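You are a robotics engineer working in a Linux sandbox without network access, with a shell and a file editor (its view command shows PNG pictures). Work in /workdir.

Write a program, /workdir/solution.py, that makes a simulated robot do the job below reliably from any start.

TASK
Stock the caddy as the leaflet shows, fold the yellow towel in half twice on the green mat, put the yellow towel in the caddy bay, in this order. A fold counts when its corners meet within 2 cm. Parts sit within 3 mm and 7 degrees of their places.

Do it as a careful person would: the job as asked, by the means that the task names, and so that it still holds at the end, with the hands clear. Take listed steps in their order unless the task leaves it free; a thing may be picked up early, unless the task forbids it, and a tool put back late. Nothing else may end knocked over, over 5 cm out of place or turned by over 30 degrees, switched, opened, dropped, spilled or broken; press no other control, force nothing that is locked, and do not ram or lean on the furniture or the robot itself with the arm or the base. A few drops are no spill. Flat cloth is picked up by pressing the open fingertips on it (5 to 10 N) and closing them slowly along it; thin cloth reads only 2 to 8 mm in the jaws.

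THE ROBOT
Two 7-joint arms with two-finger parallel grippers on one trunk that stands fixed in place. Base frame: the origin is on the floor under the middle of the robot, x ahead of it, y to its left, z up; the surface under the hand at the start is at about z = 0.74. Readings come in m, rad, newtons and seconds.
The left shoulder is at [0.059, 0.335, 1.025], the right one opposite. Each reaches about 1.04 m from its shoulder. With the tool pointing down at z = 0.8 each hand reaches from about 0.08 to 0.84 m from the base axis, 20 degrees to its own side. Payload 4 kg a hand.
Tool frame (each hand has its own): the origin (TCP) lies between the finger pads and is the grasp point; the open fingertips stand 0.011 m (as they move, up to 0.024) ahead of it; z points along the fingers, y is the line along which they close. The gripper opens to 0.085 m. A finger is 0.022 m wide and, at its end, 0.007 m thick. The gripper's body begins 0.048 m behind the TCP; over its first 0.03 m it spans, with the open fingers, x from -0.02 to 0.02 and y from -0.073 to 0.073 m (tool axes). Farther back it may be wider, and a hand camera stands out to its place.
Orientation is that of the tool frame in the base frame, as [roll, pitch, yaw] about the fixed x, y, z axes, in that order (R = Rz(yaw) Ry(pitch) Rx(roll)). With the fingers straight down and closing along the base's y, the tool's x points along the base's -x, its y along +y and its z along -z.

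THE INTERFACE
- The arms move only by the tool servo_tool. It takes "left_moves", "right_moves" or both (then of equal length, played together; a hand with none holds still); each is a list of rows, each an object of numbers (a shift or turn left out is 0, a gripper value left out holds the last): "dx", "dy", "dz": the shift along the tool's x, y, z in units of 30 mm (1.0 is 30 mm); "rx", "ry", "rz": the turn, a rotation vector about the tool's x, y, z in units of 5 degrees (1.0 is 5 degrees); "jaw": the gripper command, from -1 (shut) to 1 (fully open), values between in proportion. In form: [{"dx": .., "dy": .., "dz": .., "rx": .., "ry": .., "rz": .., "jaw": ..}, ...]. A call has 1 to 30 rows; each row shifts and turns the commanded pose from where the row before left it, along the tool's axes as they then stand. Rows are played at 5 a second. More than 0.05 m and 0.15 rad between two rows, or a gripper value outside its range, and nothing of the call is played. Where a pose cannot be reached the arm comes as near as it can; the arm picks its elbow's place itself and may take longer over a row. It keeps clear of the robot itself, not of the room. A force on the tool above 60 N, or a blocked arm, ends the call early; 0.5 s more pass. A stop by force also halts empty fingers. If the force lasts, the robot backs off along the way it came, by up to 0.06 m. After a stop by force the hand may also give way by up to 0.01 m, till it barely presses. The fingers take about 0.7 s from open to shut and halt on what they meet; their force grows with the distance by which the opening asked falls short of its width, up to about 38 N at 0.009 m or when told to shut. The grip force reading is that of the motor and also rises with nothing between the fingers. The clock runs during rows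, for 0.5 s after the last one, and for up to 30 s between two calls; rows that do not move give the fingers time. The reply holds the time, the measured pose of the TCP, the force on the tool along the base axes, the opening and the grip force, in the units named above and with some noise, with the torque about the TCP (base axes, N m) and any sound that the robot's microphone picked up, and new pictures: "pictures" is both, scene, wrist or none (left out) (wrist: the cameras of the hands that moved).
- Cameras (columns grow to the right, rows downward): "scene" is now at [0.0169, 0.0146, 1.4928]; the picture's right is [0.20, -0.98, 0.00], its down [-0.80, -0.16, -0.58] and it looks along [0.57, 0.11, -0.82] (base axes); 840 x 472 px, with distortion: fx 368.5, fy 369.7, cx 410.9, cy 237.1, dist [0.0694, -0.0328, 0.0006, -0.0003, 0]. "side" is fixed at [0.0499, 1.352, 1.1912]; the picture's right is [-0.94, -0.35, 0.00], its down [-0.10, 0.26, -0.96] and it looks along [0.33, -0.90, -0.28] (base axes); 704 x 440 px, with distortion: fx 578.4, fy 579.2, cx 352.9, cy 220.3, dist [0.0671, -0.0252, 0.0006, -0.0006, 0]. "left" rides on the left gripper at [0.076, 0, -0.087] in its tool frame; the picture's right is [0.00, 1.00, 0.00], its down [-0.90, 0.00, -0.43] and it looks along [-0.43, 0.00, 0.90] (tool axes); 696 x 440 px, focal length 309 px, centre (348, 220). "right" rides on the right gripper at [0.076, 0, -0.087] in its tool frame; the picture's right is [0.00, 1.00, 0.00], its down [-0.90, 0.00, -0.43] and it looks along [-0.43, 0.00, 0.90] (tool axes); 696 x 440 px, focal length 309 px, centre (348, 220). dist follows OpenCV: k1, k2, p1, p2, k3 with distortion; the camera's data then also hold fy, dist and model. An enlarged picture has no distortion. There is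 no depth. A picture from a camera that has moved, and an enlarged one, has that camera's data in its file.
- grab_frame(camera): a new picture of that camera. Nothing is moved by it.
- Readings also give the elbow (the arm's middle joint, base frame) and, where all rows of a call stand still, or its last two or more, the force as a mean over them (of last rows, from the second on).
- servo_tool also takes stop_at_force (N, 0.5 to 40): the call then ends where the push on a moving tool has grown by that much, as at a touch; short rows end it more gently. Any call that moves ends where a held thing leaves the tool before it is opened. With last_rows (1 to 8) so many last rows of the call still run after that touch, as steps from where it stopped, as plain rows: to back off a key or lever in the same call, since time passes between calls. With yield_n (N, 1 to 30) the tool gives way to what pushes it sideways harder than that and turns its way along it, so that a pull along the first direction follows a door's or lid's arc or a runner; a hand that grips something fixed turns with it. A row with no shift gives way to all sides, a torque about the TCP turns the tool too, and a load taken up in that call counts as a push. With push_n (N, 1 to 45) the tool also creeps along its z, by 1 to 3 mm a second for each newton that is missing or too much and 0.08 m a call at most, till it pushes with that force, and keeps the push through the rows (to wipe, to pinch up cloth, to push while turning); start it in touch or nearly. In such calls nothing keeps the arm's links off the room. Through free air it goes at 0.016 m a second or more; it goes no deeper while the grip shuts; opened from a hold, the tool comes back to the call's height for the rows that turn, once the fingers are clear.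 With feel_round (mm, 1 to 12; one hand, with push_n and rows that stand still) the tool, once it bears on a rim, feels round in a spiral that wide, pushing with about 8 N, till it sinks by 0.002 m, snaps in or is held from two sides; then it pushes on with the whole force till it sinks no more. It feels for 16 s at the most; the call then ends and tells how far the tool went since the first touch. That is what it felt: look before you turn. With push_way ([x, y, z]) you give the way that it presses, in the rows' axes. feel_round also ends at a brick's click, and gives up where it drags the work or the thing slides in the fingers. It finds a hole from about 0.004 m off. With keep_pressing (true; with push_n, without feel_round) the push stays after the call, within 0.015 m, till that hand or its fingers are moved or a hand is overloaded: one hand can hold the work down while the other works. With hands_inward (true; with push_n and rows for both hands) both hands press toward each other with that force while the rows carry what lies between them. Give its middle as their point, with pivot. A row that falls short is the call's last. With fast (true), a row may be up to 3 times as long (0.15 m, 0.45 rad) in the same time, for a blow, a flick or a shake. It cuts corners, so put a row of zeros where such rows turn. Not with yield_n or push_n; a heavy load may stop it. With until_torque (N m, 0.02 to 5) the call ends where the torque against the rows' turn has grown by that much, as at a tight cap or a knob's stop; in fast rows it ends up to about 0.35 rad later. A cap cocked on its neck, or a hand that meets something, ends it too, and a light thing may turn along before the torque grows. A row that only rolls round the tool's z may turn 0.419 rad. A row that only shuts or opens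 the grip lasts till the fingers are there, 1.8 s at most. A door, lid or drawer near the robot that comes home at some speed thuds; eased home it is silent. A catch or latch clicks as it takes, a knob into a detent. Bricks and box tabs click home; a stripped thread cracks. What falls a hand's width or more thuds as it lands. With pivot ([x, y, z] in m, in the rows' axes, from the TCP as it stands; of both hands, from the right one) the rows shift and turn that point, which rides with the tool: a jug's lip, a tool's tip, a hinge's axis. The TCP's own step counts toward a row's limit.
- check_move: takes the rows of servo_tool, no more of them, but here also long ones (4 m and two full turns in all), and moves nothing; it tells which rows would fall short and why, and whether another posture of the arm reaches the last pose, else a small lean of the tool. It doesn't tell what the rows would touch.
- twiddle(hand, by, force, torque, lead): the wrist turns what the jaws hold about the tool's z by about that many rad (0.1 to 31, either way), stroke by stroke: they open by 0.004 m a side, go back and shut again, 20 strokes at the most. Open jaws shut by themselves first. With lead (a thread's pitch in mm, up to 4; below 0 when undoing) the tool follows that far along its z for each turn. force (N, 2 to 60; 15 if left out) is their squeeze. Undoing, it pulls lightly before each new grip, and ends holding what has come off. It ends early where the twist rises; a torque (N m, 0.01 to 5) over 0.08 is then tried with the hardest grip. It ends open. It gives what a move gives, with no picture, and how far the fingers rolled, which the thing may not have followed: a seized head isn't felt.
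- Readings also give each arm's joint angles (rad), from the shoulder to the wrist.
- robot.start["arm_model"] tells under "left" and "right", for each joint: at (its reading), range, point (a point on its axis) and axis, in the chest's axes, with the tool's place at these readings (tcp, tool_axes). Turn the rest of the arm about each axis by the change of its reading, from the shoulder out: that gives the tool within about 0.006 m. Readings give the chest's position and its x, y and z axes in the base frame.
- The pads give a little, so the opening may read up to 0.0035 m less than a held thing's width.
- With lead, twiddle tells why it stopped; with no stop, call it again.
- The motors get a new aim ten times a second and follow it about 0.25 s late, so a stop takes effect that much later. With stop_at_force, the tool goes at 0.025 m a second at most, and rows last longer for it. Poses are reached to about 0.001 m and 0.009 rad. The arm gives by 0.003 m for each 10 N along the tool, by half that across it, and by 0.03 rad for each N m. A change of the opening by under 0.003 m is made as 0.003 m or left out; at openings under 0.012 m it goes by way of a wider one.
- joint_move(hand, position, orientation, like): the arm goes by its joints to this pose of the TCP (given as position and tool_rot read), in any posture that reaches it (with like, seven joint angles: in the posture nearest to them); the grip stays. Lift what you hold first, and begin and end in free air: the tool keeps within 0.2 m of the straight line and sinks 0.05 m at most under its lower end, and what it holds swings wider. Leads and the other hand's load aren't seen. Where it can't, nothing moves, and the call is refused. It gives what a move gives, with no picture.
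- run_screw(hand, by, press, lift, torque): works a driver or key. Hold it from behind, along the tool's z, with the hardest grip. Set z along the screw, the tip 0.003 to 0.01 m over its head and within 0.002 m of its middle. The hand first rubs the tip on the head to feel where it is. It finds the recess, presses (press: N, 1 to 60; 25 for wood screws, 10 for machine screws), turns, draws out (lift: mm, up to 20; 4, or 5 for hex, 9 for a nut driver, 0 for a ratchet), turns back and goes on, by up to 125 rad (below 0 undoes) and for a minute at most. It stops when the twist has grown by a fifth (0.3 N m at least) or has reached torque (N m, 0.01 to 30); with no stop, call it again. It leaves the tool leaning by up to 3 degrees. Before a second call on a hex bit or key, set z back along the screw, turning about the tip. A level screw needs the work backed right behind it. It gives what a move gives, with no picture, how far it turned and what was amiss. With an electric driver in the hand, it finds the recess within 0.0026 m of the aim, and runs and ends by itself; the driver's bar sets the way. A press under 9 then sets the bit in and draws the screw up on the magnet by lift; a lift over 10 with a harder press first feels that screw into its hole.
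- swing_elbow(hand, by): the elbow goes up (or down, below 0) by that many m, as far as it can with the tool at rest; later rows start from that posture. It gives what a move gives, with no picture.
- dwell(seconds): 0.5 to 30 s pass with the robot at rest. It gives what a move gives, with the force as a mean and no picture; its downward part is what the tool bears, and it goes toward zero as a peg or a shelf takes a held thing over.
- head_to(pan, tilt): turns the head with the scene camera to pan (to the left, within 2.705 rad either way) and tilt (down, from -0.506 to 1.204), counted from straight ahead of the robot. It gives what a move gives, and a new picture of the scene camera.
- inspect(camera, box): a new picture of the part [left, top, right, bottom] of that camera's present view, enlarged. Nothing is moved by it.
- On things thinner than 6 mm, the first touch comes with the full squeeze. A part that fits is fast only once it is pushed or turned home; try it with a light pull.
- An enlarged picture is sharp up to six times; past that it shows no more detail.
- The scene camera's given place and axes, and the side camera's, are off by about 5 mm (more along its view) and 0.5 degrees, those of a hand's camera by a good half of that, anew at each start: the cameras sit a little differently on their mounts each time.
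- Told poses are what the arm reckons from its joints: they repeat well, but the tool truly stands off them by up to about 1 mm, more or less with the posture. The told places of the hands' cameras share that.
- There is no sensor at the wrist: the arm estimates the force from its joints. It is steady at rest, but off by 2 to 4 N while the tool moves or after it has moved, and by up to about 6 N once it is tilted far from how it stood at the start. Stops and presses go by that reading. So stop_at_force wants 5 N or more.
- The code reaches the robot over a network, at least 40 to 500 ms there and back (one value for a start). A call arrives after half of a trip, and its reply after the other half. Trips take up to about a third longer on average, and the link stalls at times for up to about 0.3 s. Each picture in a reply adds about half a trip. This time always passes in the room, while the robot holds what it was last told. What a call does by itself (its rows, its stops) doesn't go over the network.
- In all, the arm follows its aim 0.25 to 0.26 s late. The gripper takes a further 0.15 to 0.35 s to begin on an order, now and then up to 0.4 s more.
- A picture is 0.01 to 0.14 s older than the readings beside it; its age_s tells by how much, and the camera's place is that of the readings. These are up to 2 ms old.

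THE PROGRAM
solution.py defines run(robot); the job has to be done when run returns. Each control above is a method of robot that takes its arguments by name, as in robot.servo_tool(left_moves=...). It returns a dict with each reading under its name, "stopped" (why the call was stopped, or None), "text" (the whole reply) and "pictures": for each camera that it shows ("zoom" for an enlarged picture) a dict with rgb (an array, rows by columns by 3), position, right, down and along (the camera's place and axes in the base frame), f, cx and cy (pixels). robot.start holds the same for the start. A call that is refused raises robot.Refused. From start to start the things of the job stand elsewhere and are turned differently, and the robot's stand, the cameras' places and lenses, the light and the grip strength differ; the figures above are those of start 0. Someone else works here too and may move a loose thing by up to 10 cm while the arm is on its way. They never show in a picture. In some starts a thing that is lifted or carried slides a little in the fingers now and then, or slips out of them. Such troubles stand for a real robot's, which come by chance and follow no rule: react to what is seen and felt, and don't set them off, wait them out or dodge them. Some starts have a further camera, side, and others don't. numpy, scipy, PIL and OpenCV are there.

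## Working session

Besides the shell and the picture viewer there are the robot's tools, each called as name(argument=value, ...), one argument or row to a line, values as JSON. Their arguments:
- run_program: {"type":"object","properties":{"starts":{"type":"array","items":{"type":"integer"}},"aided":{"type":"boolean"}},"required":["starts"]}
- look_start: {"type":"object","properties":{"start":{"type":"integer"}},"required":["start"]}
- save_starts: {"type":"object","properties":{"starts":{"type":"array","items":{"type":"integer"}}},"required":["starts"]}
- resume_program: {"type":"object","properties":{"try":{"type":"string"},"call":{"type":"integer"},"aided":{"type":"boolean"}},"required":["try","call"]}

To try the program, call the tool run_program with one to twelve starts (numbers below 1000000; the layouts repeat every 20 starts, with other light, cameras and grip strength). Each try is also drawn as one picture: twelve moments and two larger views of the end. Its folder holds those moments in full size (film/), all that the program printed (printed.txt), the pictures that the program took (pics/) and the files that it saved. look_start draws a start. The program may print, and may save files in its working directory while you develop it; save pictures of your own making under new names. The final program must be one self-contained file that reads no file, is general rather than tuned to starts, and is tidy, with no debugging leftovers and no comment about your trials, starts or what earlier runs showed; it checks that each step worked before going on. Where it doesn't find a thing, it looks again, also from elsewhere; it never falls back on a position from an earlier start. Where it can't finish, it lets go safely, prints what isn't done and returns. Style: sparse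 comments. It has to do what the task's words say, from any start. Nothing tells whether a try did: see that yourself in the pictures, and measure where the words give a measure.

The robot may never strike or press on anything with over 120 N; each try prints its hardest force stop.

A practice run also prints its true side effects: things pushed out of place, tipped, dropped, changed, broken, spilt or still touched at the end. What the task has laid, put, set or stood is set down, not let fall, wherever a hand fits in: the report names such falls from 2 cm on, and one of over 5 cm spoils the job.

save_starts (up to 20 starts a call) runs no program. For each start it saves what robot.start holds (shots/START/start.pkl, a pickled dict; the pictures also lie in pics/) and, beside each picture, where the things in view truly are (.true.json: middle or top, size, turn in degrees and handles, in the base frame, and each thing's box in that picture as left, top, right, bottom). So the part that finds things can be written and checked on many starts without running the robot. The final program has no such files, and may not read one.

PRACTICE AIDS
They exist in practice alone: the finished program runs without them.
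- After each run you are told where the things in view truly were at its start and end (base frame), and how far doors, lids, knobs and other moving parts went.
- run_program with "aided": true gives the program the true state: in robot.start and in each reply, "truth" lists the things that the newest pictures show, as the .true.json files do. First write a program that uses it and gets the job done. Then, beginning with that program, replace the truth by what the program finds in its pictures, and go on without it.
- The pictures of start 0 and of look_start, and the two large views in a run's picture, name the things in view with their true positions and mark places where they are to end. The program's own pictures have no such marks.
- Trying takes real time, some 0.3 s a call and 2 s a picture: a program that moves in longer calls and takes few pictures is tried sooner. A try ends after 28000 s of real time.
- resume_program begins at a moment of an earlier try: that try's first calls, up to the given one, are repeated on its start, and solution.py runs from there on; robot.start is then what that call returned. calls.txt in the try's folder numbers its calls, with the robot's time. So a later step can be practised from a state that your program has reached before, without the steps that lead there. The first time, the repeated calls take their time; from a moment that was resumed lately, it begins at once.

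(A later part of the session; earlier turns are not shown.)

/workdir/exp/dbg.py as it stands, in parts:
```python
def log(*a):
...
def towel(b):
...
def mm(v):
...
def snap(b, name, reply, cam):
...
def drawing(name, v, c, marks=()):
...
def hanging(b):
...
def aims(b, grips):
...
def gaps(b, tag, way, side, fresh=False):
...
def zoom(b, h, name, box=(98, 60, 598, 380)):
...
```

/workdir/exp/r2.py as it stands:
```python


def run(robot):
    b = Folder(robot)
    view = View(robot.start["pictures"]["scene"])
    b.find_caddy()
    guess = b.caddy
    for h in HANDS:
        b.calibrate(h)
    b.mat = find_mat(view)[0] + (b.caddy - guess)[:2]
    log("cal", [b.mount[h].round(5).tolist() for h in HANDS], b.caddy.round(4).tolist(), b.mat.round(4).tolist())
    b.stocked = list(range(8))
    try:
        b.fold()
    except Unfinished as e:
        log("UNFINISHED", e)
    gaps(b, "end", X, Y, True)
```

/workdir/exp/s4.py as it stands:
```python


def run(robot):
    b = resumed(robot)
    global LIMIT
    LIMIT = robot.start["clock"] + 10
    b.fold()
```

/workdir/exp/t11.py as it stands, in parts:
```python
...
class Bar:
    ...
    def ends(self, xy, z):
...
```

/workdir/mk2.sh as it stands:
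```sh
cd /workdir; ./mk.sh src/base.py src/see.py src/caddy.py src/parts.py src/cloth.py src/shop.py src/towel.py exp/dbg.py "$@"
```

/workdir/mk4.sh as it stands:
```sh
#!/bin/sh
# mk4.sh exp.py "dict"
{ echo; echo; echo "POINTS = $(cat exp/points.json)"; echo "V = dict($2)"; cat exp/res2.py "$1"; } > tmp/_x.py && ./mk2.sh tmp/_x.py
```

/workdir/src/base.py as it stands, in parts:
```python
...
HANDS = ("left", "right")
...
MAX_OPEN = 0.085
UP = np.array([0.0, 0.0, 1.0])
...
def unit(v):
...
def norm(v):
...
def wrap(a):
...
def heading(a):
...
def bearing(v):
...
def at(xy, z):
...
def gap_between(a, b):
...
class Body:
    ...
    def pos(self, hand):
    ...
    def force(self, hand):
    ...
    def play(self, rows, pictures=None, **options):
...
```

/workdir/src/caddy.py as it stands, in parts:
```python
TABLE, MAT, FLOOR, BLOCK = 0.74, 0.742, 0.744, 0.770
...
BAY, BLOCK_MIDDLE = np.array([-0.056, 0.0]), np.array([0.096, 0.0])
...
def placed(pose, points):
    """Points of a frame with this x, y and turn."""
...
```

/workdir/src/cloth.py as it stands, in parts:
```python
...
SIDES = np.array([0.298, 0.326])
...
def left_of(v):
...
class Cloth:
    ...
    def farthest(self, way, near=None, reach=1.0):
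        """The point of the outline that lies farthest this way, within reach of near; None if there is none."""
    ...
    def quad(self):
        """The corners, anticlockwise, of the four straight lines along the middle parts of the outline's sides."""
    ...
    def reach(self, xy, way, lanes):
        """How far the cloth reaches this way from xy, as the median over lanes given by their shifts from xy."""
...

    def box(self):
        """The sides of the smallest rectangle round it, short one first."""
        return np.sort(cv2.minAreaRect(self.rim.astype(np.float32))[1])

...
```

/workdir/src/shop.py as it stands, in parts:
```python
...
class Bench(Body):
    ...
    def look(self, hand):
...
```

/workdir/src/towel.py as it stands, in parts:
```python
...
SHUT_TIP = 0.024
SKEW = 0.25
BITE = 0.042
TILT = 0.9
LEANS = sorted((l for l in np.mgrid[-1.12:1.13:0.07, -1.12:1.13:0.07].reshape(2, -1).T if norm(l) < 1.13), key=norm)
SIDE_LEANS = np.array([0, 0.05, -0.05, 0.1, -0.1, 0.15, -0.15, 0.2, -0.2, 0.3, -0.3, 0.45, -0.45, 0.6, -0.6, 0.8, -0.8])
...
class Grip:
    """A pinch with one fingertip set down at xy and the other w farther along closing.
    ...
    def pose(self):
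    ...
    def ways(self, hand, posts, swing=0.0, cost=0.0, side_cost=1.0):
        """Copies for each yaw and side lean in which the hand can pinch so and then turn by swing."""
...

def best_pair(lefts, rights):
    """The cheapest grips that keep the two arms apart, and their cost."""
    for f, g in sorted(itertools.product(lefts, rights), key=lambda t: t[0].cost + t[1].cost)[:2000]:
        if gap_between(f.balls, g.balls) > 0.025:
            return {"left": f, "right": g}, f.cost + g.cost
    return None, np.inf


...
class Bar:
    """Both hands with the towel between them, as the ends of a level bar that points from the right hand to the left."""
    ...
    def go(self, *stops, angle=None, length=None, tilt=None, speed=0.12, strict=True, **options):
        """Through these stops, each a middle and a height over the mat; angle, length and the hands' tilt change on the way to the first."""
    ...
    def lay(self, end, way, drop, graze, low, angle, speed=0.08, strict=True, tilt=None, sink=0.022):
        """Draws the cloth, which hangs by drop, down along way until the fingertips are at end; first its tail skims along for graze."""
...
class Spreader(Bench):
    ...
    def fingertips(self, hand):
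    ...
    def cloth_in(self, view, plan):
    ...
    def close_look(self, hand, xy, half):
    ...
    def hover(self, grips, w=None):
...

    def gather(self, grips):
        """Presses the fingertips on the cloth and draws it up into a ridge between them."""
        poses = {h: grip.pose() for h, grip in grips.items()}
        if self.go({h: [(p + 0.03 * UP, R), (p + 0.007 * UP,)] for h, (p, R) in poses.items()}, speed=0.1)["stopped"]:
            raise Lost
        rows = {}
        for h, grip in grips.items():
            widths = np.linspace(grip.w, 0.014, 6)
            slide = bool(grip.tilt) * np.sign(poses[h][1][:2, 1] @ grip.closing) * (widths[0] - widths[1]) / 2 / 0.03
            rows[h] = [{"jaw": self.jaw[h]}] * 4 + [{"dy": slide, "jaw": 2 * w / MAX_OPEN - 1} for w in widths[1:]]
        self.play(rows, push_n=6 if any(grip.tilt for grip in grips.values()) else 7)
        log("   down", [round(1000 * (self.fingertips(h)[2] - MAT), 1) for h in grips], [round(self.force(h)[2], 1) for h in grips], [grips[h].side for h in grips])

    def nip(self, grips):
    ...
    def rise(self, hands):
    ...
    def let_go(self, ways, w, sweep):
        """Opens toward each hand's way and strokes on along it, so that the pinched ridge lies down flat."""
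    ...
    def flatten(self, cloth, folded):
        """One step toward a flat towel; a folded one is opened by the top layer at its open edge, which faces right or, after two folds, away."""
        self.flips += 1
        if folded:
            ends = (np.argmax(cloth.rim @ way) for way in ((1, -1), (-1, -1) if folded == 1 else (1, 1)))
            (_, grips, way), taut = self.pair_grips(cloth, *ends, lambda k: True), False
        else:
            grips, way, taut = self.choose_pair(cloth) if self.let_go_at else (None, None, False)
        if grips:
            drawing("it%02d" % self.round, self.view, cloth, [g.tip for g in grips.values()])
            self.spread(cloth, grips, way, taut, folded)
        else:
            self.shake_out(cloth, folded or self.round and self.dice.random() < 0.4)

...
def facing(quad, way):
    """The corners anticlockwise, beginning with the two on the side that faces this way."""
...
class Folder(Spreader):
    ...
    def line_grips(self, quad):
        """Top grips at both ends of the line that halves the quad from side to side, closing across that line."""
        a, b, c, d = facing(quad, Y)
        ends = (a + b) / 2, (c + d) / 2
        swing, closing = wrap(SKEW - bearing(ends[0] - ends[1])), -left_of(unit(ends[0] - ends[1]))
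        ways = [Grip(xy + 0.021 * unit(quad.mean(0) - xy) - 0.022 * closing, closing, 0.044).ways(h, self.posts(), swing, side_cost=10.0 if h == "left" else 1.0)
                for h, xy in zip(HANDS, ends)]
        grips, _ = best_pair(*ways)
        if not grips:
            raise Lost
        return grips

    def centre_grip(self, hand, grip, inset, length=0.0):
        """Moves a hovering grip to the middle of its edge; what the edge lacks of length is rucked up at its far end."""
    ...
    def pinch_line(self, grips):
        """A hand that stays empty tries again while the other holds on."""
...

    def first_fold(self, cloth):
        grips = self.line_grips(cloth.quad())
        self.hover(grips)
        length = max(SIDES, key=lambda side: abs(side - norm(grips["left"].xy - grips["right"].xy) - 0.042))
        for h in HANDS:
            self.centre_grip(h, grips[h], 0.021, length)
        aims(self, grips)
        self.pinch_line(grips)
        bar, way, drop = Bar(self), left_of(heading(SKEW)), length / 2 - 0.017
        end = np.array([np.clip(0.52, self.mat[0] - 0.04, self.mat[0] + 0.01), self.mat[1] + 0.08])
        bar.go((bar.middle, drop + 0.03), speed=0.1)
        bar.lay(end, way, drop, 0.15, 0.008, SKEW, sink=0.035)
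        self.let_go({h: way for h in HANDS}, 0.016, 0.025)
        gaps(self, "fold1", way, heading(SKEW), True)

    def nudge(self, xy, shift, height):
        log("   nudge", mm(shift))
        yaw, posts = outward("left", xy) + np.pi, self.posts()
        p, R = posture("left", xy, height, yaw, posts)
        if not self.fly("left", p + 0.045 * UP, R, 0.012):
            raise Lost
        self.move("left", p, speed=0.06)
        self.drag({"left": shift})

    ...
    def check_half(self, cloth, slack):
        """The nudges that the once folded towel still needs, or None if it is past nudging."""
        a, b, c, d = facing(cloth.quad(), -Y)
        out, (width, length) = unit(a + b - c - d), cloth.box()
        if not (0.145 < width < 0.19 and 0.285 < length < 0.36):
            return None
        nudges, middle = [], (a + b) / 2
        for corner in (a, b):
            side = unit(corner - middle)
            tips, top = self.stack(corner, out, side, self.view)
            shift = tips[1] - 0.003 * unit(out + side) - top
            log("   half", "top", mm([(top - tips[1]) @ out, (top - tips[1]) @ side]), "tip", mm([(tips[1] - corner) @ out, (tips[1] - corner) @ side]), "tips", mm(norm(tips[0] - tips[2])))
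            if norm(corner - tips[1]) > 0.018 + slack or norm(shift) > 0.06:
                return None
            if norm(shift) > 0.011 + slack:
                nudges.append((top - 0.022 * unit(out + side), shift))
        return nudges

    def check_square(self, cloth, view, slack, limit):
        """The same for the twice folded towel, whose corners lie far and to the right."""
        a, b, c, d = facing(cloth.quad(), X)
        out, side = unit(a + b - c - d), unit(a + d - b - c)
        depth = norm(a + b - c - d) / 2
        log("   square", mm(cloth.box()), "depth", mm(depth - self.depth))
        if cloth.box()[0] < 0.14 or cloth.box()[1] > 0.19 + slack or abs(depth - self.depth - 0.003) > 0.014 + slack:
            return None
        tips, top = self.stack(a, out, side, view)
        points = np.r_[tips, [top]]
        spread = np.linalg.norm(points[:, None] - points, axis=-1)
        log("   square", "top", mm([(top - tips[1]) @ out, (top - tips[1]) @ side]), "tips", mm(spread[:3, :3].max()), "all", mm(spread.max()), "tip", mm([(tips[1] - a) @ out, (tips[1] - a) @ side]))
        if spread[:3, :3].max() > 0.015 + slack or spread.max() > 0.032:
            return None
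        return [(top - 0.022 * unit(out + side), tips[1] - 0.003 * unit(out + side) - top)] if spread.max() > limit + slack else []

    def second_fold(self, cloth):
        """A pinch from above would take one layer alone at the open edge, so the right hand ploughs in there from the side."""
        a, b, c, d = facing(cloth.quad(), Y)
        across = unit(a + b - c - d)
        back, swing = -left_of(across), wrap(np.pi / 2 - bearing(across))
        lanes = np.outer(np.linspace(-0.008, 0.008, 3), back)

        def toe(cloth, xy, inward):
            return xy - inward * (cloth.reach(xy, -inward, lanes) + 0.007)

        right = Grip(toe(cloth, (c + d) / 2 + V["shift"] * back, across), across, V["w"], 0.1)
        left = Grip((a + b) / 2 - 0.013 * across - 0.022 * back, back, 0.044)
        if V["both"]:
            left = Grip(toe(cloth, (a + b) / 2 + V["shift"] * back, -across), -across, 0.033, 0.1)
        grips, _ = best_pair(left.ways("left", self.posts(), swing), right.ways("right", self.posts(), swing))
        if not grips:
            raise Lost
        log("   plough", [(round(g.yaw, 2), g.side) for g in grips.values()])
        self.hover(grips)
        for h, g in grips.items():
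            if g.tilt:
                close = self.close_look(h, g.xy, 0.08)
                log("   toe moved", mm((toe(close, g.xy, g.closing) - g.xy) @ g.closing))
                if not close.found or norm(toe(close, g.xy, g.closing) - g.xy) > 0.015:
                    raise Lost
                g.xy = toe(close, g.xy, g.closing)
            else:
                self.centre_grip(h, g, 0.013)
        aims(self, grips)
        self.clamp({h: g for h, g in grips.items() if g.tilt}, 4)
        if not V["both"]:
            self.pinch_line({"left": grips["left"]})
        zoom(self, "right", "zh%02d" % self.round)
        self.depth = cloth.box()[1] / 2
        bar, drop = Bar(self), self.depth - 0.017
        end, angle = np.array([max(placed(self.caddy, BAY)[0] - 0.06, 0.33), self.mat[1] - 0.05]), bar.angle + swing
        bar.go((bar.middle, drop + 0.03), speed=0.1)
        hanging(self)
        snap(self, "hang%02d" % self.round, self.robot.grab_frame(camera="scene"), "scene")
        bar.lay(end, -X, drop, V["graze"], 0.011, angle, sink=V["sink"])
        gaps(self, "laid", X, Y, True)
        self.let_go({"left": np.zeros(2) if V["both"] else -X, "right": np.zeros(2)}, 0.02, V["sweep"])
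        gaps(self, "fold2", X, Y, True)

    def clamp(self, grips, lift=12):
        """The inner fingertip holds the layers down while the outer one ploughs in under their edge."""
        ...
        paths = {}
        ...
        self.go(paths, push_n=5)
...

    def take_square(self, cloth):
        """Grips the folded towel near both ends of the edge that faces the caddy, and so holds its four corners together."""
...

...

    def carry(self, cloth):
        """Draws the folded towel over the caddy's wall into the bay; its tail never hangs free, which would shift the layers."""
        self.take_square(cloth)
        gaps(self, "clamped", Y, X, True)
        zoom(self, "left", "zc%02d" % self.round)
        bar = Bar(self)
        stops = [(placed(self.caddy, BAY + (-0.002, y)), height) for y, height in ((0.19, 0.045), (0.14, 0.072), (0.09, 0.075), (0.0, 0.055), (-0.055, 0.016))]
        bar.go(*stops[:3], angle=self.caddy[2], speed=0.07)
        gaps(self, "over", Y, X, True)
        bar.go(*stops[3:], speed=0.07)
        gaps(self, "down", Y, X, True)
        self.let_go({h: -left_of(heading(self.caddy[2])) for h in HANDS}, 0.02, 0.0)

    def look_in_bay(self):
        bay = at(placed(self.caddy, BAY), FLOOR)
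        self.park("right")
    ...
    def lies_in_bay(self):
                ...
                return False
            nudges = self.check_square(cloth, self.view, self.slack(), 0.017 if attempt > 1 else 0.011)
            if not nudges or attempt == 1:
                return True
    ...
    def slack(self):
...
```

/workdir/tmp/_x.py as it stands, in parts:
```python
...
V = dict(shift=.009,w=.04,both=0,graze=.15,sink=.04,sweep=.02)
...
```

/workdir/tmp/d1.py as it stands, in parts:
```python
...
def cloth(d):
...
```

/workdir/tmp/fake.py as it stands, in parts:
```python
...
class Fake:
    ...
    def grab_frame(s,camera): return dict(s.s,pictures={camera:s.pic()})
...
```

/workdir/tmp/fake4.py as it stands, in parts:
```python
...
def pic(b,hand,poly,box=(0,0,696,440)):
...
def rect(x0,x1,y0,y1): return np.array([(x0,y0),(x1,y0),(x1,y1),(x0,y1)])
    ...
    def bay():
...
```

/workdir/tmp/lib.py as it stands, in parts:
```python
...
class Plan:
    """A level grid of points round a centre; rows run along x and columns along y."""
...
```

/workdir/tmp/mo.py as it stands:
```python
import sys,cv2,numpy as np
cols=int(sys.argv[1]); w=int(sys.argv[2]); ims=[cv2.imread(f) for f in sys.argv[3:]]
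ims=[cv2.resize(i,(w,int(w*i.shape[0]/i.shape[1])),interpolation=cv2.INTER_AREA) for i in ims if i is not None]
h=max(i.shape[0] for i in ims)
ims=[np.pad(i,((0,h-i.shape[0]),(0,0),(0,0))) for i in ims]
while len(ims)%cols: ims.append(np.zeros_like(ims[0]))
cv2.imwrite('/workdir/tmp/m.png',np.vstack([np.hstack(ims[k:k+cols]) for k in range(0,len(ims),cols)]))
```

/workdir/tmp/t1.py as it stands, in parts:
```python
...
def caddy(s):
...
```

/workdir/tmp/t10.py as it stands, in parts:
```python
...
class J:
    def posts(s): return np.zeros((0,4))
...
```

```bash
cd /workdir && sed -n 262,288p src/towel.py; cat tmp/fake4.py; cat exp/points.json | cut -c1-600; cat lg.sh sm.sh
```

```text
        way, start = unit((0.6, 0.8)), self.mat - 0.15
        stops = ((start, 0.46), (start, 0.42), (start + 0.36 * way, 0.07), (start + 0.42 * way, 0.01))
        path = [posture("left", xy, height, bearing(way) + np.pi / 2, posts) for xy, height in stops]
        self.go({"left": [posture("left", self.fingertips("left"), height, grip.yaw, posts) for height in (0.15, 0.36)] + path[:1]})
        self.go({"left": path[1:]}, speed=0.12)
        self.let_go({"left": way}, 0.03, 0.02)

    def pair_grips(self, cloth, i, j, on_top):
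        """The best grips at these two points of the outline and the way to lay the towel out from them, with their cost."""
        best = (np.inf, None, None)
        for ends, way in (((i, j), X), ((j, i), -X)):
            swing = wrap(np.pi / 2 - bearing(cloth.rim[ends[0]] - cloth.rim[ends[1]]))
            if abs(swing) < 2.0:
                closing = left_of(cloth.rim[j] - cloth.rim[i])
                grips, cost = best_pair(*(tip_grips(cloth, k, closing, 1.6, on_top(k), h, self.posts(), swing) for h, k in zip(HANDS, ends)))
                best = min(best, (0.04 * cost + 0.005 * abs(swing) + 0.025 * (way[0] < 0), grips, way), key=lambda b: b[0])
        return best

    def choose_pair(self, cloth):
        """Grips at two points that likely lie on one edge of the towel, the way to lay it, and whether these are its corners."""
        like = dict(cloth.tips())
        pairs = [(i, j) for i in like for j in like if i != j]
        for i in [i for i in like if like[i] > 0.2]:
            after, before = cloth.legs(i)
            pairs += [(i, after), (before, i)]
        options = []
        for i, j in pairs:
import sys,os,time; sys.path.insert(0,'/workdir/tmp')
from fake import *
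import solution as S
os.makedirs('/workdir/tmp/f',exist_ok=True); os.chdir('/workdir/tmp/f')

def pic(b,hand,poly,box=(0,0,696,440)):
    k=696/(box[2]-box[0])
    R=b.rot(hand); p=b.pos(hand)
    j=dict(position=p+R@[.076,0,-.087],right=R@[0,1,0],down=R@[-.9,0,-.43],along=R@[-.43,0,.9],f=309*k,cx=(348-box[0])*k,cy=(220-box[1])*k,rgb=np.zeros((440,696,3),np.uint8))
    j['rgb'][:]=(70,80,65); v=S.View(j)
    cv2.fillPoly(v.rgb,[np.round(v.project([S.at(q,.744) for q in poly])).astype(np.int32)],(200,150,50)); v.rgb+=np.random.randint(0,6,v.rgb.shape,dtype=np.uint8); return j
def rect(x0,x1,y0,y1): return np.array([(x0,y0),(x1,y0),(x1,y1),(x0,y1)])
for k in map(int,sys.argv[1:]):
    r=Fake(k,[]); b=S.Folder(r); c=np.array(S.thing(b,'tractor caddy')['centre']); b.caddy=np.r_[c[:2],0]; m=b.mat=c[:2]+[.025,.345]
    b.stocked=list(range(8))
    half=S.placed(np.r_[np.clip(.52,m[0]-.04,m[0]+.01),m[1]+.08,S.SKEW],rect(-.15,.15,-.153,.017))
    quarter=rect(-.08,.08,-.14,0.025)+(c[0]-.056,m[1])
    flat=rect(-.15,.15,-.163,.163)+m
    ear=np.array([(-.15,-.163),(.12,-.163),(.15,-.133),(.15,.163),(-.15,.163)])+m
    seq=[rect(-.07,.07,-.1,.1)+m,np.array([(-.15,-.15),(.15,-.15),(.15,.15)])+m,ear,ear,flat,half,rect(-.1,.1,-.157,0.05)+(c[0]-.056,m[1]),flat,half,quarter,rect(-.085,.085,-.08,.08)+(c[0]-.056,c[1])]
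    good=[0,0,0,0,0,0,0,1,0,0,1,1]
    st=dict(i=-1)
    old=b.survey_towel
    def survey():
        st['i']+=1; return old()
    b.survey_towel=survey
    r.grab_frame=lambda camera: dict(r.s,pictures={camera:pic(b,camera if camera!='scene' else 'left',seq[st['i']])})
    r.inspect=lambda camera,box: dict(r.s,pictures={'zoom':pic(b,camera,seq[st['i']],box)})
    S.LIMIT=9999
    S.bare=lambda *a:0.0
    S.V=dict(shift=.009,w=.04,both=int(os.environ.get('BOTH',0)),graze=.15,sink=.04,sweep=.02)
    ob=b.look_in_bay
    def bay():
        st['i']+=1; return ob()
    b.look_in_bay=bay
    os_=r.servo_tool
    def servo(**kw):
        if 'stop_at_force' in kw: kw={h:v[:1] for h,v in kw.items() if 'moves' in h}; kw={h:[dict(x,**{a:x[a]*.1 for a in('dx','dy','dz','rx','ry','rz')}) for x in v] for h,v in kw.items()}
        n=max(len(v) for h,v in kw.items() if 'moves' in h)
        for i in range(n):
            out=os_(**{h:v[i:i+1] for h,v in kw.items() if 'moves' in h}); r.s['clock']=min(r.s['clock'],500); b.state.update(out)
            B={h:S.hand_balls(b.pos(h),b.rot(h),b.width(h)) for h in S.HANDS}
            g=min(S.gap_to_posts(B[h][4:],b.posts()) for h in B); gb=S.gap_between(*[np.r_[B[h],S.arm_balls(h,b.pos(h),b.rot(h))] for h in B])
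            rr=max(abs(S.roll(h,b.pos(h),S.yaw_lean(b.rot(h))[0])) for h in B)
            if g<.004 or gb<.005 or rr>2.8: print('   ',st['i'],'gap',round(g,3),round(gb,3),'roll',round(rr,2),S.mm(b.pos('left')),S.mm(b.pos('right')))
        if b.jaw['left']<-.99 or True: r.s['left_gripper_width']=max(r.s['left_gripper_width'],.0035); out['left_gripper_width']=r.s['left_gripper_width']
        return out
    r.servo_tool=servo; t=time.time(); print(k,m)
    b.fold(); print('  done',st['i'],'%.0fs'%(time.time()-t))
{"065_start5:69": [145.1, [[[0.00065, 0.00082, -0.00441, -0.00102, 0.00061, 0.00021], [0.00024, 0.00306, 0.00093, -0.00098, 0.00025, 9e-05]], [0.4752, -0.2095, 0.0008], [0.5032, 0.1345]]], "065_start7:74": [160.2, [[[0.00047, -0.00307, 0.00279, 0.00025, -4e-05, -7e-05], [-0.00021, 0.00065, 0.00094, 0.0, -0.0003, -0.0001]], [0.4749, -0.0097, -0.0009], [0.5029, 0.3423]]], "065_start10:129": [273.6, [[[-0.00029, -0.003, 0.0023, 0.00103, -0.00015, -5e-05], [0.00169, 0.00067, -0.00491, -0.00036, 0.00038, 2e-05]], [0.4252, -0.0608, -0.0002], [0.4532, 0.2912]]], "065_start11:101": [218.6, [[[-0.00097
#!/bin/sh
grep -v "aims\|  down\|dragged\|^cal\|toe moved\|clamp\|^from" "$1" | sed 's/ \[\[[0-9].*\]\]$//' | cut -c1-${2:-170}
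#!/bin/bash
# sm.sh RUN : one line per round
for d in $(ls -d runs/$1_start* | sort -t t -k3 -n); do echo "## ${d##*start}"; grep -E "^===|pinched|LOST|UNFIN|NO TIP|NOT|gaps (fold|bay|end|now)|   best|ironed|half|strip|square|nudge" $d/log.txt | sed -e 's/^=== \([0-9]*\) [0-9.]* folds \([0-9]\) area/@\1 f\2/; s/ [0-9.]* \[\[.*//; s/ *pinched / /; s/0\.00\([0-9]\)/\1./g; s/, /,/g; s/   gaps /\n     /; s/box //; s/short //; s/stray //; s/ *ironed \(.\).*/I\1/; s/ *best [0-9.]* (array(\[\(.\).*\]),\(.\).*/ w\1\2/; s/ *best 0.090.*/S/; s/  */ /g' | tr '\n' ' ' | sed 's/@/\n/g; s/  */ /g' | sed -e '/^ *$/d' | cut -c1-${2:-400}; done
```

```bash
cd /workdir && cp src/towel.py towel_v079.py.bak && python3 - <<'EOF'
import re
s=open('src/towel.py').read()
def cut(a,b):
    i=s.index(a); j=s.index(b,i); return i,j
# flatten: unfold by the far edge
s=s.replace('''"""One step toward a flat towel; a folded one is opened by the top layer at its open edge, which faces right or, after two folds, away."""''','''"""One step toward a flat towel; a folded one is opened by the top layer at its open edge, which lies far."""''')
s=s.replace("for way in ((1, -1), (-1, -1) if folded == 1 else (1, 1)))","for way in ((1, -1), (1, 1)))")
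s=s.replace("swing, closing = wrap(SKEW - bearing(ends[0] - ends[1]))","swing, closing = wrap(np.pi / 2 - bearing(ends[0] - ends[1]))")
s=s.replace('''.ways(h, self.posts(), swing, side_cost=10.0 if h == "left" else 1.0)
                for h, xy in zip(HANDS, ends)]''','''.ways(h, self.posts(), swing) for h, xy in zip(HANDS, ends)]''')
i,j=cut("    def first_fold","    def nudge")
s=s[:i]+'''    def first_fold(self, cloth):
        grips = self.line_grips(cloth.quad())
        self.hover(grips)
        length = max(SIDES, key=lambda side: abs(side - norm(grips["left"].xy - grips["right"].xy) - 0.042))
        for h in HANDS:
            self.centre_grip(h, grips[h], 0.021, length)
            grips[h].xy = grips[h].xy + V["strip"] / 2 * grips[h].closing
        aims(self, grips)
        self.pinch_line(grips)
        bar, drop = Bar(self), length / 2 - 0.017
        end = np.array([max(self.mat[0] - 0.14, 0.35), self.mat[1] - 0.03])
        bar.go((bar.middle, drop + 0.03), speed=0.1)
        bar.lay(end, -X, drop, 0.15, 0.008, np.pi / 2, sink=0.035)
        self.let_go({h: -X for h in HANDS}, 0.016, 0.025)
        gaps(self, "fold1", X, Y, True)

'''+s[j:]
s=s.replace("a, b, c, d = facing(cloth.quad(), -Y)\n        out, (width","a, b, c, d = facing(cloth.quad(), X)\n        out, (width")
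s=s.replace("whose corners lie far and to the right.","whose corners lie far and to the left.")
s=s.replace('''    def check_square(self, cloth, view, slack, limit):''','''    def check_square(self, cloth, view, slack, limit, way=X):''')
s=s.replace('''        a, b, c, d = facing(cloth.quad(), X)
        out, side = unit(a + b - c - d), unit(a + d - b - c)''','''        b, a, d, c = facing(cloth.quad(), way)
        out, side = unit(a + b - c - d), unit(a + d - b - c)''')
i,j=cut("    def second_fold","    def clamp")
s=s[:i]+'''    def second_fold(self, cloth):
        self.depth = cloth.box()[1] / 2
        (self.fold_by_end if V["mode"] == "A" else self.fold_by_line)(cloth)
        gaps(self, "fold2", X, Y, True)

    def take_corners(self, cloth, way, swing, depth):
        """Pinches both corners of the side that faces this way from the mat beside them, which takes every layer."""
        a, b, _, _ = facing(cloth.quad(), way)
        along, w = unit(b - a), 2 * depth + 0.014
        out, sides = -left_of(along), {"left": along, "right": -along}

        def grip(h, xy):
            inward = -unit(out + sides[h])
            return Grip(xy + (depth - 0.011) * inward - w / 2 * left_of(inward), left_of(inward), w)

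        lefts = [g for g in grip("left", b).ways("left", self.posts(), swing, side_cost=10.0) if heading(g.yaw) @ out < 0]
        grips, _ = best_pair(lefts, grip("right", a).ways("right", self.posts(), swing))
        if not grips:
            log("NO CORNER GRIPS", len(lefts))
            raise Lost
        log("   corners", [(round(g.yaw, 2), g.side) for g in grips.values()])
        self.hover(grips)
        for h, xy in zip(HANDS, (b, a)):
            close = self.close_look(h, xy, 0.08)
            if not close.found or norm(close.corner(xy, out, sides[h]) - xy) > 0.02:
                log("NO CORNER", h)
                raise Lost
            log("   corner moved", mm(close.corner(xy, out, sides[h]) - xy))
            grips[h].xy = grip(h, close.corner(xy, out, sides[h])).xy
        aims(self, grips)
        self.gather(grips, {h: -0.6 * depth * sides[h] for h in HANDS})
        zoom(self, "left", "zg%02d" % self.round)
        self.nip(grips)
        zoom(self, "left", "zh%02d" % self.round)

    def drop_corners(self, depth):
        """Opens where the corners lie, with the hands moving apart as they came together."""
        along = heading(Bar(self).angle)
        self.go({h: [(self.pos(h) + at(s * 0.1 * k * depth * along, 0), None, k * depth / 3) for k in (1, 2, 3, 4, 5, 6)] + [(None,)] * 2 for h, s in zip(HANDS, (1, -1))})
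        self.go({h: [(self.pos(h) + 0.04 * UP,)] for h in HANDS}, speed=0.08)
        self.let_go_at = [self.pos(h)[:2] for h in HANDS]
        self.rise(HANDS)

    def fold_by_end(self, cloth):
        """Hangs the towel from one end, draws half of it out on the mat and brings that end back over the other."""
        depth = V["depth"]
        self.take_corners(cloth, -Y, np.pi / 2, depth)
        bar, drop = Bar(self), 2 * self.depth - 1.41 * depth
        tail = np.array([np.clip(0.54, self.mat[0] - 0.02, self.mat[0] + 0.09), self.mat[1] - 0.07])
        start, low = tail + (V["graze"] - 0.06) * X, drop - self.depth
        bar.go((bar.middle + 0.03 * Y, 0.12), speed=0.1)
        bar.go((np.array([start[0], tail[1]]), drop + 0.04), angle=np.pi / 2, speed=0.12)
        hanging(self)
        snap(self, "hang%02d" % self.round, self.robot.grab_frame(camera="scene"), "scene")
        bar.go((start, drop + 0.012), (tail - 0.06 * X, drop - V["sink"]), (tail - (self.depth + 0.04) * X, low), speed=0.08)
        hanging(self)
        bar.go((tail - 0.12 * X, low - 0.01), (tail - 0.07 * X, 0.085), speed=0.08)
        view = self.look("left")
        seen = self.cloth_in(view, Plan(tail, 0.16, 0.001, MAT + 0.003))
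        drawing("tail%02d" % self.round, view, seen)
        corner = seen.corner(seen.farthest(unit(X + Y)), X, Y)
        log("   tail at", mm(corner), "planned", mm(tail))
        hanging(self)
        end = corner - 0.707 * (depth - 0.011) * (X + Y) - (0.6 * depth + bar.length / 2) * Y
        bar.go((end - 0.02 * X, 0.04), (end, 0.015), (end, 0.007), speed=0.06)
        gaps(self, "laid", X, Y, True)
        self.drop_corners(depth)

    def fold_by_line(self, cloth):
        """A pinch from above would take one layer alone at the open edge, so the left hand ploughs in there from the side."""
        a, b, c, d = facing(cloth.quad(), X)
        across = unit(a + b - c - d)
        back, swing = -left_of(across), wrap(np.pi / 2 - bearing(across))
        lanes = np.outer(np.linspace(-0.008, 0.008, 3), back)

        def toe(cloth, xy):
            return xy + across * (cloth.reach(xy, across, lanes) + 0.007)

        left = Grip(toe(cloth, (a + b) / 2 + V["shift"] * back), -across, V["w"], 0.1)
        right = Grip((c + d) / 2 + 0.013 * across - 0.022 * back, back, 0.044)
        grips, _ = best_pair(left.ways("left", self.posts(), swing, side_cost=10.0), right.ways("right", self.posts(), swing))
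        if not grips:
            raise Lost
        log("   plough", [(round(g.yaw, 2), g.side) for g in grips.values()])
        self.hover(grips)
        close = self.close_look("left", left.xy, 0.08)
        if not close.found or norm(toe(close, left.xy) - left.xy) > 0.015:
            raise Lost
        grips["left"].xy = toe(close, left.xy)
        self.centre_grip("right", grips["right"], 0.013)
        aims(self, grips)
        self.clamp({"left": grips["left"]}, 4)
        self.pinch_line({"right": grips["right"]})
        zoom(self, "left", "zh%02d" % self.round)
        bar, drop = Bar(self), self.depth - 0.017
        end = np.array([np.clip(0.54, self.mat[0] - 0.02, self.mat[0] + 0.09) - 0.14, self.mat[1] - 0.07])
        bar.go((bar.middle, drop + 0.03), speed=0.1)
        hanging(self)
        snap(self, "hang%02d" % self.round, self.robot.grab_frame(camera="scene"), "scene")
        bar.lay(end, -X, drop, V["graze"], 0.011, np.pi / 2, sink=V["sink"])
        gaps(self, "laid", X, Y, True)
        self.let_go({"left": np.zeros(2), "right": -X}, 0.02, 0.02)

'''+s[j:]
i,j=cut("    def take_square","    def look_in_bay")
s=s[:i]+'''    def carry(self, cloth):
        """Holds the folded towel by the edge with its four corners and draws it over the caddy's wall into the bay."""
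        depth = V["carry"]
        self.take_corners(cloth, X, -np.pi / 2, depth)
        gaps(self, "clamped", X, Y, True)
        bar = Bar(self)
        stops = [(placed(self.caddy, BAY + (-0.002, y)), height) for y, height in ((0.24, 0.15), (0.17, 0.11), (0.08, 0.085), (0.0, 0.055), (-0.066, 0.012))]
        bar.go((bar.middle - 0.03 * X, 0.15), speed=0.08)
        bar.go(*stops[:3], angle=self.caddy[2], speed=0.08)
        gaps(self, "over", Y, X, True)
        bar.go(*stops[3:], speed=0.07)
        gaps(self, "down", Y, X, True)
        self.drop_corners(0.7 * depth)

'''+s[j:]
s=s.replace("self.slack(), 0.017 if attempt > 1 else 0.011)\n            if not nudges or attempt == 1:","self.slack(), 0.017 if attempt > 1 else 0.011, -Y)\n            if True:")
i,j=cut("    def gather","    def nip")
s=s[:i]+'''    def gather(self, grips, shifts=None):
        """Presses the fingertips down and draws the cloth up into a ridge between them, while the hands make these shifts."""
        poses = {h: grip.pose() for h, grip in grips.items()}
        if self.go({h: [(p + 0.03 * UP, R), (p + (0.004 if shifts else 0.007) * UP,)] for h, (p, R) in poses.items()}, speed=0.1)["stopped"]:
            raise Lost
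        rows = {}
        for h, grip in grips.items():
            shift = shifts[h] if shifts else bool(grip.tilt) * (grip.w - 0.014) / 2 * grip.closing
            step = dict(zip(("dx", "dy", "dz"), poses[h][1].T @ at(shift, 0) / 5 / 0.03))
            rows[h] = [{"jaw": self.jaw[h]}] * 4 + [dict(step, jaw=2 * w / MAX_OPEN - 1) for w in np.linspace(grip.w, 0.014, 6)[1:]]
        self.play(rows, push_n=6 if any(grip.tilt for grip in grips.values()) else 7)
        log("   down", [round(1000 * (self.fingertips(h)[2] - MAT), 1) for h in grips], [round(self.force(h)[2], 1) for h in grips], [grips[h].side for h in grips])

'''+s[j:]
s=s.replace("SKEW = 0.25\n","").replace("TILT = 0.9\n","")
open('src/towel.py','w').write(s)
c=open('src/cloth.py').read()
c=c.replace('''    def box(self):''','''    def corner(self, xy, u, v):
        """Where the edges that face u and v meet, near xy."""
        inner = xy - 0.03 * (u + v)
        return inner + sum(p * self.reach(inner, p, np.outer(np.linspace(-0.012, 0.012, 5), q)) for p, q in ((u, v), (v, u)))

    def box(self):''')
open('src/cloth.py','w').write(c)
f=open('tmp/fake4.py').read()
f=re.sub(r"    half=.*\n","    half=rect(-.015,.155,-.18,.12)+(max(m[0]-.14,.35),m[1])\n",f)
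f=re.sub(r"    quarter=.*\n","    quarter=rect(-.155,0,-.15,0.01)+(np.clip(.54,m[0]-.02,m[0]+.09),m[1])\n",f)
f=re.sub(r"    S.V=.*\n","    S.V=dict(shift=.009,w=.04,graze=.15,sink=.04,strip=0,depth=.018,carry=.022,mode=os.environ.get('MODE','A'))\n",f)
f=f.replace("pic(b,camera if camera!='scene' else 'left',seq[st['i']])","pic(b,camera if camera!='scene' else 'left',quarter if seq[st['i']] is half and b.jaw['left']<-.99 else seq[st['i']])")
open('tmp/fake4.py','w').write(f)
EOF
./mk2.sh exp/r2.py && rm -f tmp/f/log.txt && python3 tmp/fake4.py 10 5 7 0 2>&1 | cut -c1-150 | awk 'NR%3==1 || /done|^[0-9]|Error|File/' | head -70; grep -E "corners|NO |LOST|NOT" tmp/f/log.txt | cut -c1-200
```

```text
10 [0.45  0.285]
    9 gap 0.069 0.004 roll 1.55 [533, 274, 766] [534, 155, 767]
    9 gap 0.07 0.004 roll 1.55 [533, 274, 768] [534, 155, 769]
    9 gap 0.07 0.004 roll 1.55 [533, 274, 769] [534, 155, 770]
    9 gap 0.072 0.004 roll 1.55 [533, 274, 785] [534, 155, 786]
  unreachable 1157 right [ 0.303 -0.131  0.78 ] [0.07 0.21]
  unreachable 1160 right [ 0.298 -0.131  0.78 ] [0.07 0.21]
  unreachable 1163 right [ 0.297 -0.131  0.78 ] [0.07 0.21]
  done 10 9s
5 [0.5   0.135]
    9 gap 0.071 0.005 roll 1.74 [533, 125, 766] [534, 4, 767]
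    9 gap 0.072 0.005 roll 1.74 [533, 125, 768] [534, 4, 769]
    9 gap 0.073 0.005 roll 1.74 [533, 125, 769] [534, 4, 770]
    9 gap 0.083 0.005 roll 1.74 [533, 125, 785] [534, 4, 786]
  unreachable 1137 right [ 0.352 -0.283  0.778] [0.11 0.32]
  unreachable 1140 right [ 0.347 -0.283  0.778] [0.11 0.32]
  unreachable 1142 right [ 0.346 -0.283  0.778] [0.11 0.32]
    9 gap 0.004 0.039 roll 0.61 [485, -269, 780] [346, -283, 778]
  done 10 9s
7 [0.5   0.335]
    5 gap 0.047 0.003 roll 0.41 [500, 159, 795] [359, 158, 796]
Traceback (most recent call last):
  File "/workdir/tmp/fake4.py", line 49, in <module>
    b.fold(); print('  done',st['i'],'%.0fs'%(time.time()-t))
    ~~~~~~^^
  File "/workdir/solution.py", line 1655, in fold
  File "/workdir/tmp/fake4.py", line 25, in survey
  File "/workdir/solution.py", line 1114, in survey_towel
  File "/workdir/solution.py", line 747, in look
  File "/workdir/tmp/fake4.py", line 27, in <lambda>
IndexError: list index out of range
   corners [(-3.94, -0.05), (3.91, -0.15)]
   corners [(-3.94, -0.05), (3.91, -0.15)]
   corners [(-2.36, 0.0), (-0.79, -0.1)]
   corners [(-3.93, 0.0), (3.93, -0.1)]
   corners [(-3.93, 0.0), (3.93, -0.1)]
   corners [(-2.36, 0.0), (-0.79, -0.1)]
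   corners [(-3.93, 0.0), (3.93, -0.1)]
   corners [(-3.93, 0.0), (3.93, -0.1)]
NO CORNER GRIPS 17
```

```bash
cd /workdir && python3 - <<'EOF'
import re
s=open('src/towel.py').read()
s=s.replace("def best_pair(lefts, rights):","def best_pair(lefts, rights, gap=0.025):").replace("if gap_between(f.balls, g.balls) > 0.025:","if gap_between(f.balls, g.balls) > gap:")
s=s.replace('''grip("right", a).ways("right", self.posts(), swing))''','''grip("right", a).ways("right", self.posts(), swing), 0.015 + 1.2 * depth)''')
s=s.replace("np.clip(0.54, self.mat[0] - 0.02, self.mat[0] + 0.09)","np.clip(0.5, self.mat[0] - 0.045, self.mat[0] + 0.06)").replace("self.mat[1] - 0.07])","self.mat[1] - 0.105])")
open('src/towel.py','w').write(s)
f=open('tmp/fake4.py').read()
f=re.sub(r"    quarter=.*\n","    quarter=rect(-.155,0,-.185,-.025)+(np.clip(.5,m[0]-.045,m[0]+.06),m[1])\n",f)
open('tmp/fake4.py','w').write(f)
EOF
./mk2.sh exp/r2.py && rm -f tmp/f/log.txt && python3 tmp/fake4.py 10 5 7 0 2>&1 | cut -c1-150 | awk 'NR%3==1 || /done|^[0-9]|Error|File/' | head -70; grep -E "corners|NO |LOST|NOT" tmp/f/log.txt | cut -c1-200; ./mk4.sh exp/s4.py 'shift=.009,w=.04,graze=.15,sink=.04,strip=0,depth=.018,carry=.022,mode="A"'
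```

```text
10 [0.45  0.285]
  unreachable 1150 right [ 0.303 -0.131  0.78 ] [0.07 0.21]
  unreachable 1153 right [ 0.298 -0.131  0.78 ] [0.07 0.21]
  unreachable 1156 right [ 0.297 -0.131  0.78 ] [0.07 0.21]
  done 10 8s
5 [0.5   0.135]
  unreachable 1134 right [ 0.351 -0.283  0.778] [0.11 0.32]
  unreachable 1137 right [ 0.346 -0.283  0.778] [0.11 0.32]
  unreachable 1140 right [ 0.346 -0.283  0.792] [0.11 0.32]
  done 10 8s
7 [0.5   0.335]
    9 gap 0.004 0.042 roll 0.06 [485, -69, 780] [344, -80, 777]
  done 10 8s
0 [0.6   0.335]
    9 gap 0.004 0.042 roll 0.21 [585, -69, 780] [444, -80, 777]
  done 10 9s
   corners [(-3.94, -0.05), (3.91, -0.15)]
   corners [(-3.94, -0.05), (3.91, -0.15)]
   corners [(-2.36, 0.0), (-0.79, -0.2)]
   corners [(-3.93, 0.0), (3.93, -0.15)]
   corners [(-3.93, 0.0), (3.93, -0.15)]
   corners [(-2.36, 0.0), (-0.79, -0.2)]
   corners [(-3.93, 0.0), (3.93, -0.15)]
   corners [(-3.93, 0.0), (3.93, -0.15)]
   corners [(-2.36, 0.0), (-0.79, -0.15)]
   corners [(-3.93, 0.0), (3.93, -0.3)]
   corners [(-3.93, 0.0), (3.93, -0.3)]
   corners [(-2.36, 0.0), (-0.79, -0.15)]
```

resume_program(
  try="065_start7",
  call=74,
  aided=true,
)

```text
start 7: the program ran to its end; ended at 291 s after 72 calls; force stops 0; side effects: none; picture: runs/080_start7/film.png
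truly, at the start (base frame, m): mix oil bottle middle [0.442, -0.335, 0.789], turned -63.0 degrees; mix oil bottle middle [0.577, -0.186, 0.789], turned -117.0 degrees; fuel stabilizer bottle middle [0.526, -0.339, 0.796], turned -91.0 degrees; grease jar middle [0.51, -0.231, 0.769], turned -170.0 degrees; plug socket middle [0.308, -0.17, 0.771], turned 0.0 degrees; long spark plug middle [0.36, -0.182, 0.787], turned 0.0 degrees; long spark plug middle [0.36, -0.23, 0.787], turned 0.0 degrees; tire gauge middle [0.36, -0.278, 0.808], turned 0.0 degrees; yellow towel middle [0.529, 0.277, 0.76], its own corners [[0.533, 0.291, 0.743], [0.453, 0.226, 0.746], [0.455, 0.21, 0.757], [0.662, 0.313, 0.744]], 28% lying open; green mat top [0.5, 0.335, 0.742], turned -90.0 degrees; caddy bay top [0.419, -0.01, 0.744], turned -90.0 degrees; tractor caddy middle [0.475, -0.01, 0.757], turned -90.0 degrees; leaflet middle [0.828, -0.079, 0.873], turned -98.0 degrees
truly, at the end (base frame, m): mix oil bottle middle [0.442, -0.335, 0.789], turned -63.0 degrees; mix oil bottle middle [0.577, -0.186, 0.789], turned -117.0 degrees; fuel stabilizer bottle middle [0.526, -0.339, 0.796], turned -91.0 degrees; grease jar middle [0.51, -0.231, 0.769], turned -170.0 degrees; plug socket middle [0.308, -0.17, 0.771], turned 0.0 degrees; long spark plug middle [0.36, -0.182, 0.787], turned 0.0 degrees; long spark plug middle [0.36, -0.23, 0.787], turned 0.0 degrees; tire gauge middle [0.36, -0.278, 0.808], turned 0.0 degrees; yellow towel middle [0.478, 0.282, 0.75], its own corners [[0.615, 0.376, 0.744], [0.379, 0.412, 0.753], [0.511, 0.279, 0.751], [0.606, 0.165, 0.759]], 50% lying open; green mat top [0.5, 0.335, 0.742], turned -90.0 degrees; caddy bay top [0.419, -0.01, 0.744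], turned -90.0 degrees; tractor caddy middle [0.475, -0.01, 0.757], turned -90.0 degrees; leaflet middle [0.828, -0.079, 0.873], turned -98.0 degrees
```

```bash
cd /workdir && cut -c1-230 runs/080_start7/log.txt; d=runs/080_start7; python3 tmp/mo.py 3 600 $d/it01.jpg $d/zg01.jpg $d/zh01.jpg $d/hang01.jpg $d/tail01.jpg $d/it02.jpg
```

```text
cal [[0.00047, -0.00307, 0.00279, 0.00025, -4e-05, -7e-05], [-0.00021, 0.00065, 0.00094, 0.0, -0.0003, -0.0001]] [0.4749, -0.0097, -0.0009] [0.5029, 0.3423]
from 065_start7:74
=== 0 161.2 folds 0 area 1.01 box [296, 338] short [1, 6, 2, 8] stray 12 0.96 [[619, 498, 743], [648, 210, 743], [329, 191, 755], [300, 476, 745]]
  *  1.01 [296, 338] stray 12 nr2 r12 z13 s2 | fr1 r10 z1 s8 | fl0 r5 z1 s1 | nl3 r3 z3 s6
   centre left moved [-1, 0] edge 324
   centre right moved [-12, 1] edge 330
   aims {'left': [(158, 11), (150, -278), (-169, -255), (-161, 31)], 'right': [(170, 260), (161, -29), (-158, -6), (-150, 280)]} [(-1.44, 0.0), (-1.44, -0.05)]
   down [1.9, 2.2] [7.1, 7.4] [0.0, -0.05]
   pinched line [0.0021, 0.0023]
   gaps fold1 [((3, 0), [3, -3, 1]), ((2, 1), [-1, -1, 1])]
=== 1 195.0 folds 1 area 0.53 box [173, 306] short [1, 1, 8, 5] stray 6 0.5 [[510, 458, 749], [505, 161, 744], [506, 162, 743], [507, 461, 748]]
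   gaps now [((3, 0), [-3, 3, 1]), ((2, 1), [-1, -1, 1])]
   half top [-1, -1] tip [-10, -2] tips 4
   half top [-1, -3] tip [-6, -4] tips 6
   corners [(-3.97, 0.0), (3.89, -0.2)]
   corner moved [-8, 1]
   corner moved [-7, 1]
   aims {'left': [(-203, -212), (2, 3), (1, 3), (-202, -217)], 'right': [(101, -313), (-114, -109), (-114, -110), (105, -313)]} [(-3.97, 0.0), (3.89, -0.2)]
   down [0.6, 2.6] [8.1, 6.6] [0.0, -0.2]
   pinched [0.0016, 0.0021]
   hanging [[527, 310, 54], [584, 299, 326], [584, 299, 322], [566, 305, 58]]
   hanging [[457, 315, 3], [302, 300, 133], [302, 299, 129], [471, 309, 6]]
   tail at [473, 315] planned [500, 237]
   hanging [[456, 315, 3], [423, 300, 90], [423, 300, 86], [471, 309, 6]]
   gaps laid max 24 [(3, [0, 0, 1]), (0, [-15, 5, 3]), (2, [-10, -16, 9]), (1, [-10, -16, 13])]
   gaps fold2 max 26 [(3, [0, 0, 1]), (0, [-14, 5, 2]), (2, [2, -15, 4]), (1, [2, -6, 10])]
=== 2 236.2 folds 2 area 0.28 box [159, 171] short [10, 8, 3, 5] stray 7 0.26 [[457, 315, 744], [473, 304, 752], [473, 295, 746], [471, 310, 743]]
   gaps now max 26 [(3, [0, 0, 1]), (0, [5, -14, 2]), (2, [-15, 2, 4]), (1, [-6, 2, 10])]
   square [159, 171] depth 4
   square top [2, -15] tips 8 all 15 tip [-10, -4]
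   nudge [-3, 13]
   dragged [(4.7, 5.9)]
=== 3 248.4 folds 2 area 0.29 box [159, 173] short [11, 6, 3, 4] stray 8 0.27 [[457, 315, 744], [469, 320, 743], [475, 306, 745], [473, 311, 743]]
   gaps now max 20 [(1, [0, 0, 1]), (3, [-9, 4, 1]), (0, [-5, -12, 2]), (2, [-14, 6, 3])]
   square [159, 173] depth 4
   square top [-6, -1] tips 17 all 19 tip [-11, -4]
   down [4.8, 4.7] [7.9, 7.1] [0.05, -0.1]
   pinched [0.0023, 0.0021]
      > 270.4 stopped in row 1 (left hand): the force on the tool changed by as much as was asked
   taut 144
=== 4 291.0 folds 0 area 0.53 box [232, 298] short [8, 4, 1, 5] stray 40 0.5 [[615, 376, 744], [379, 412, 753], [511, 279, 751], [606, 165, 759]]
```

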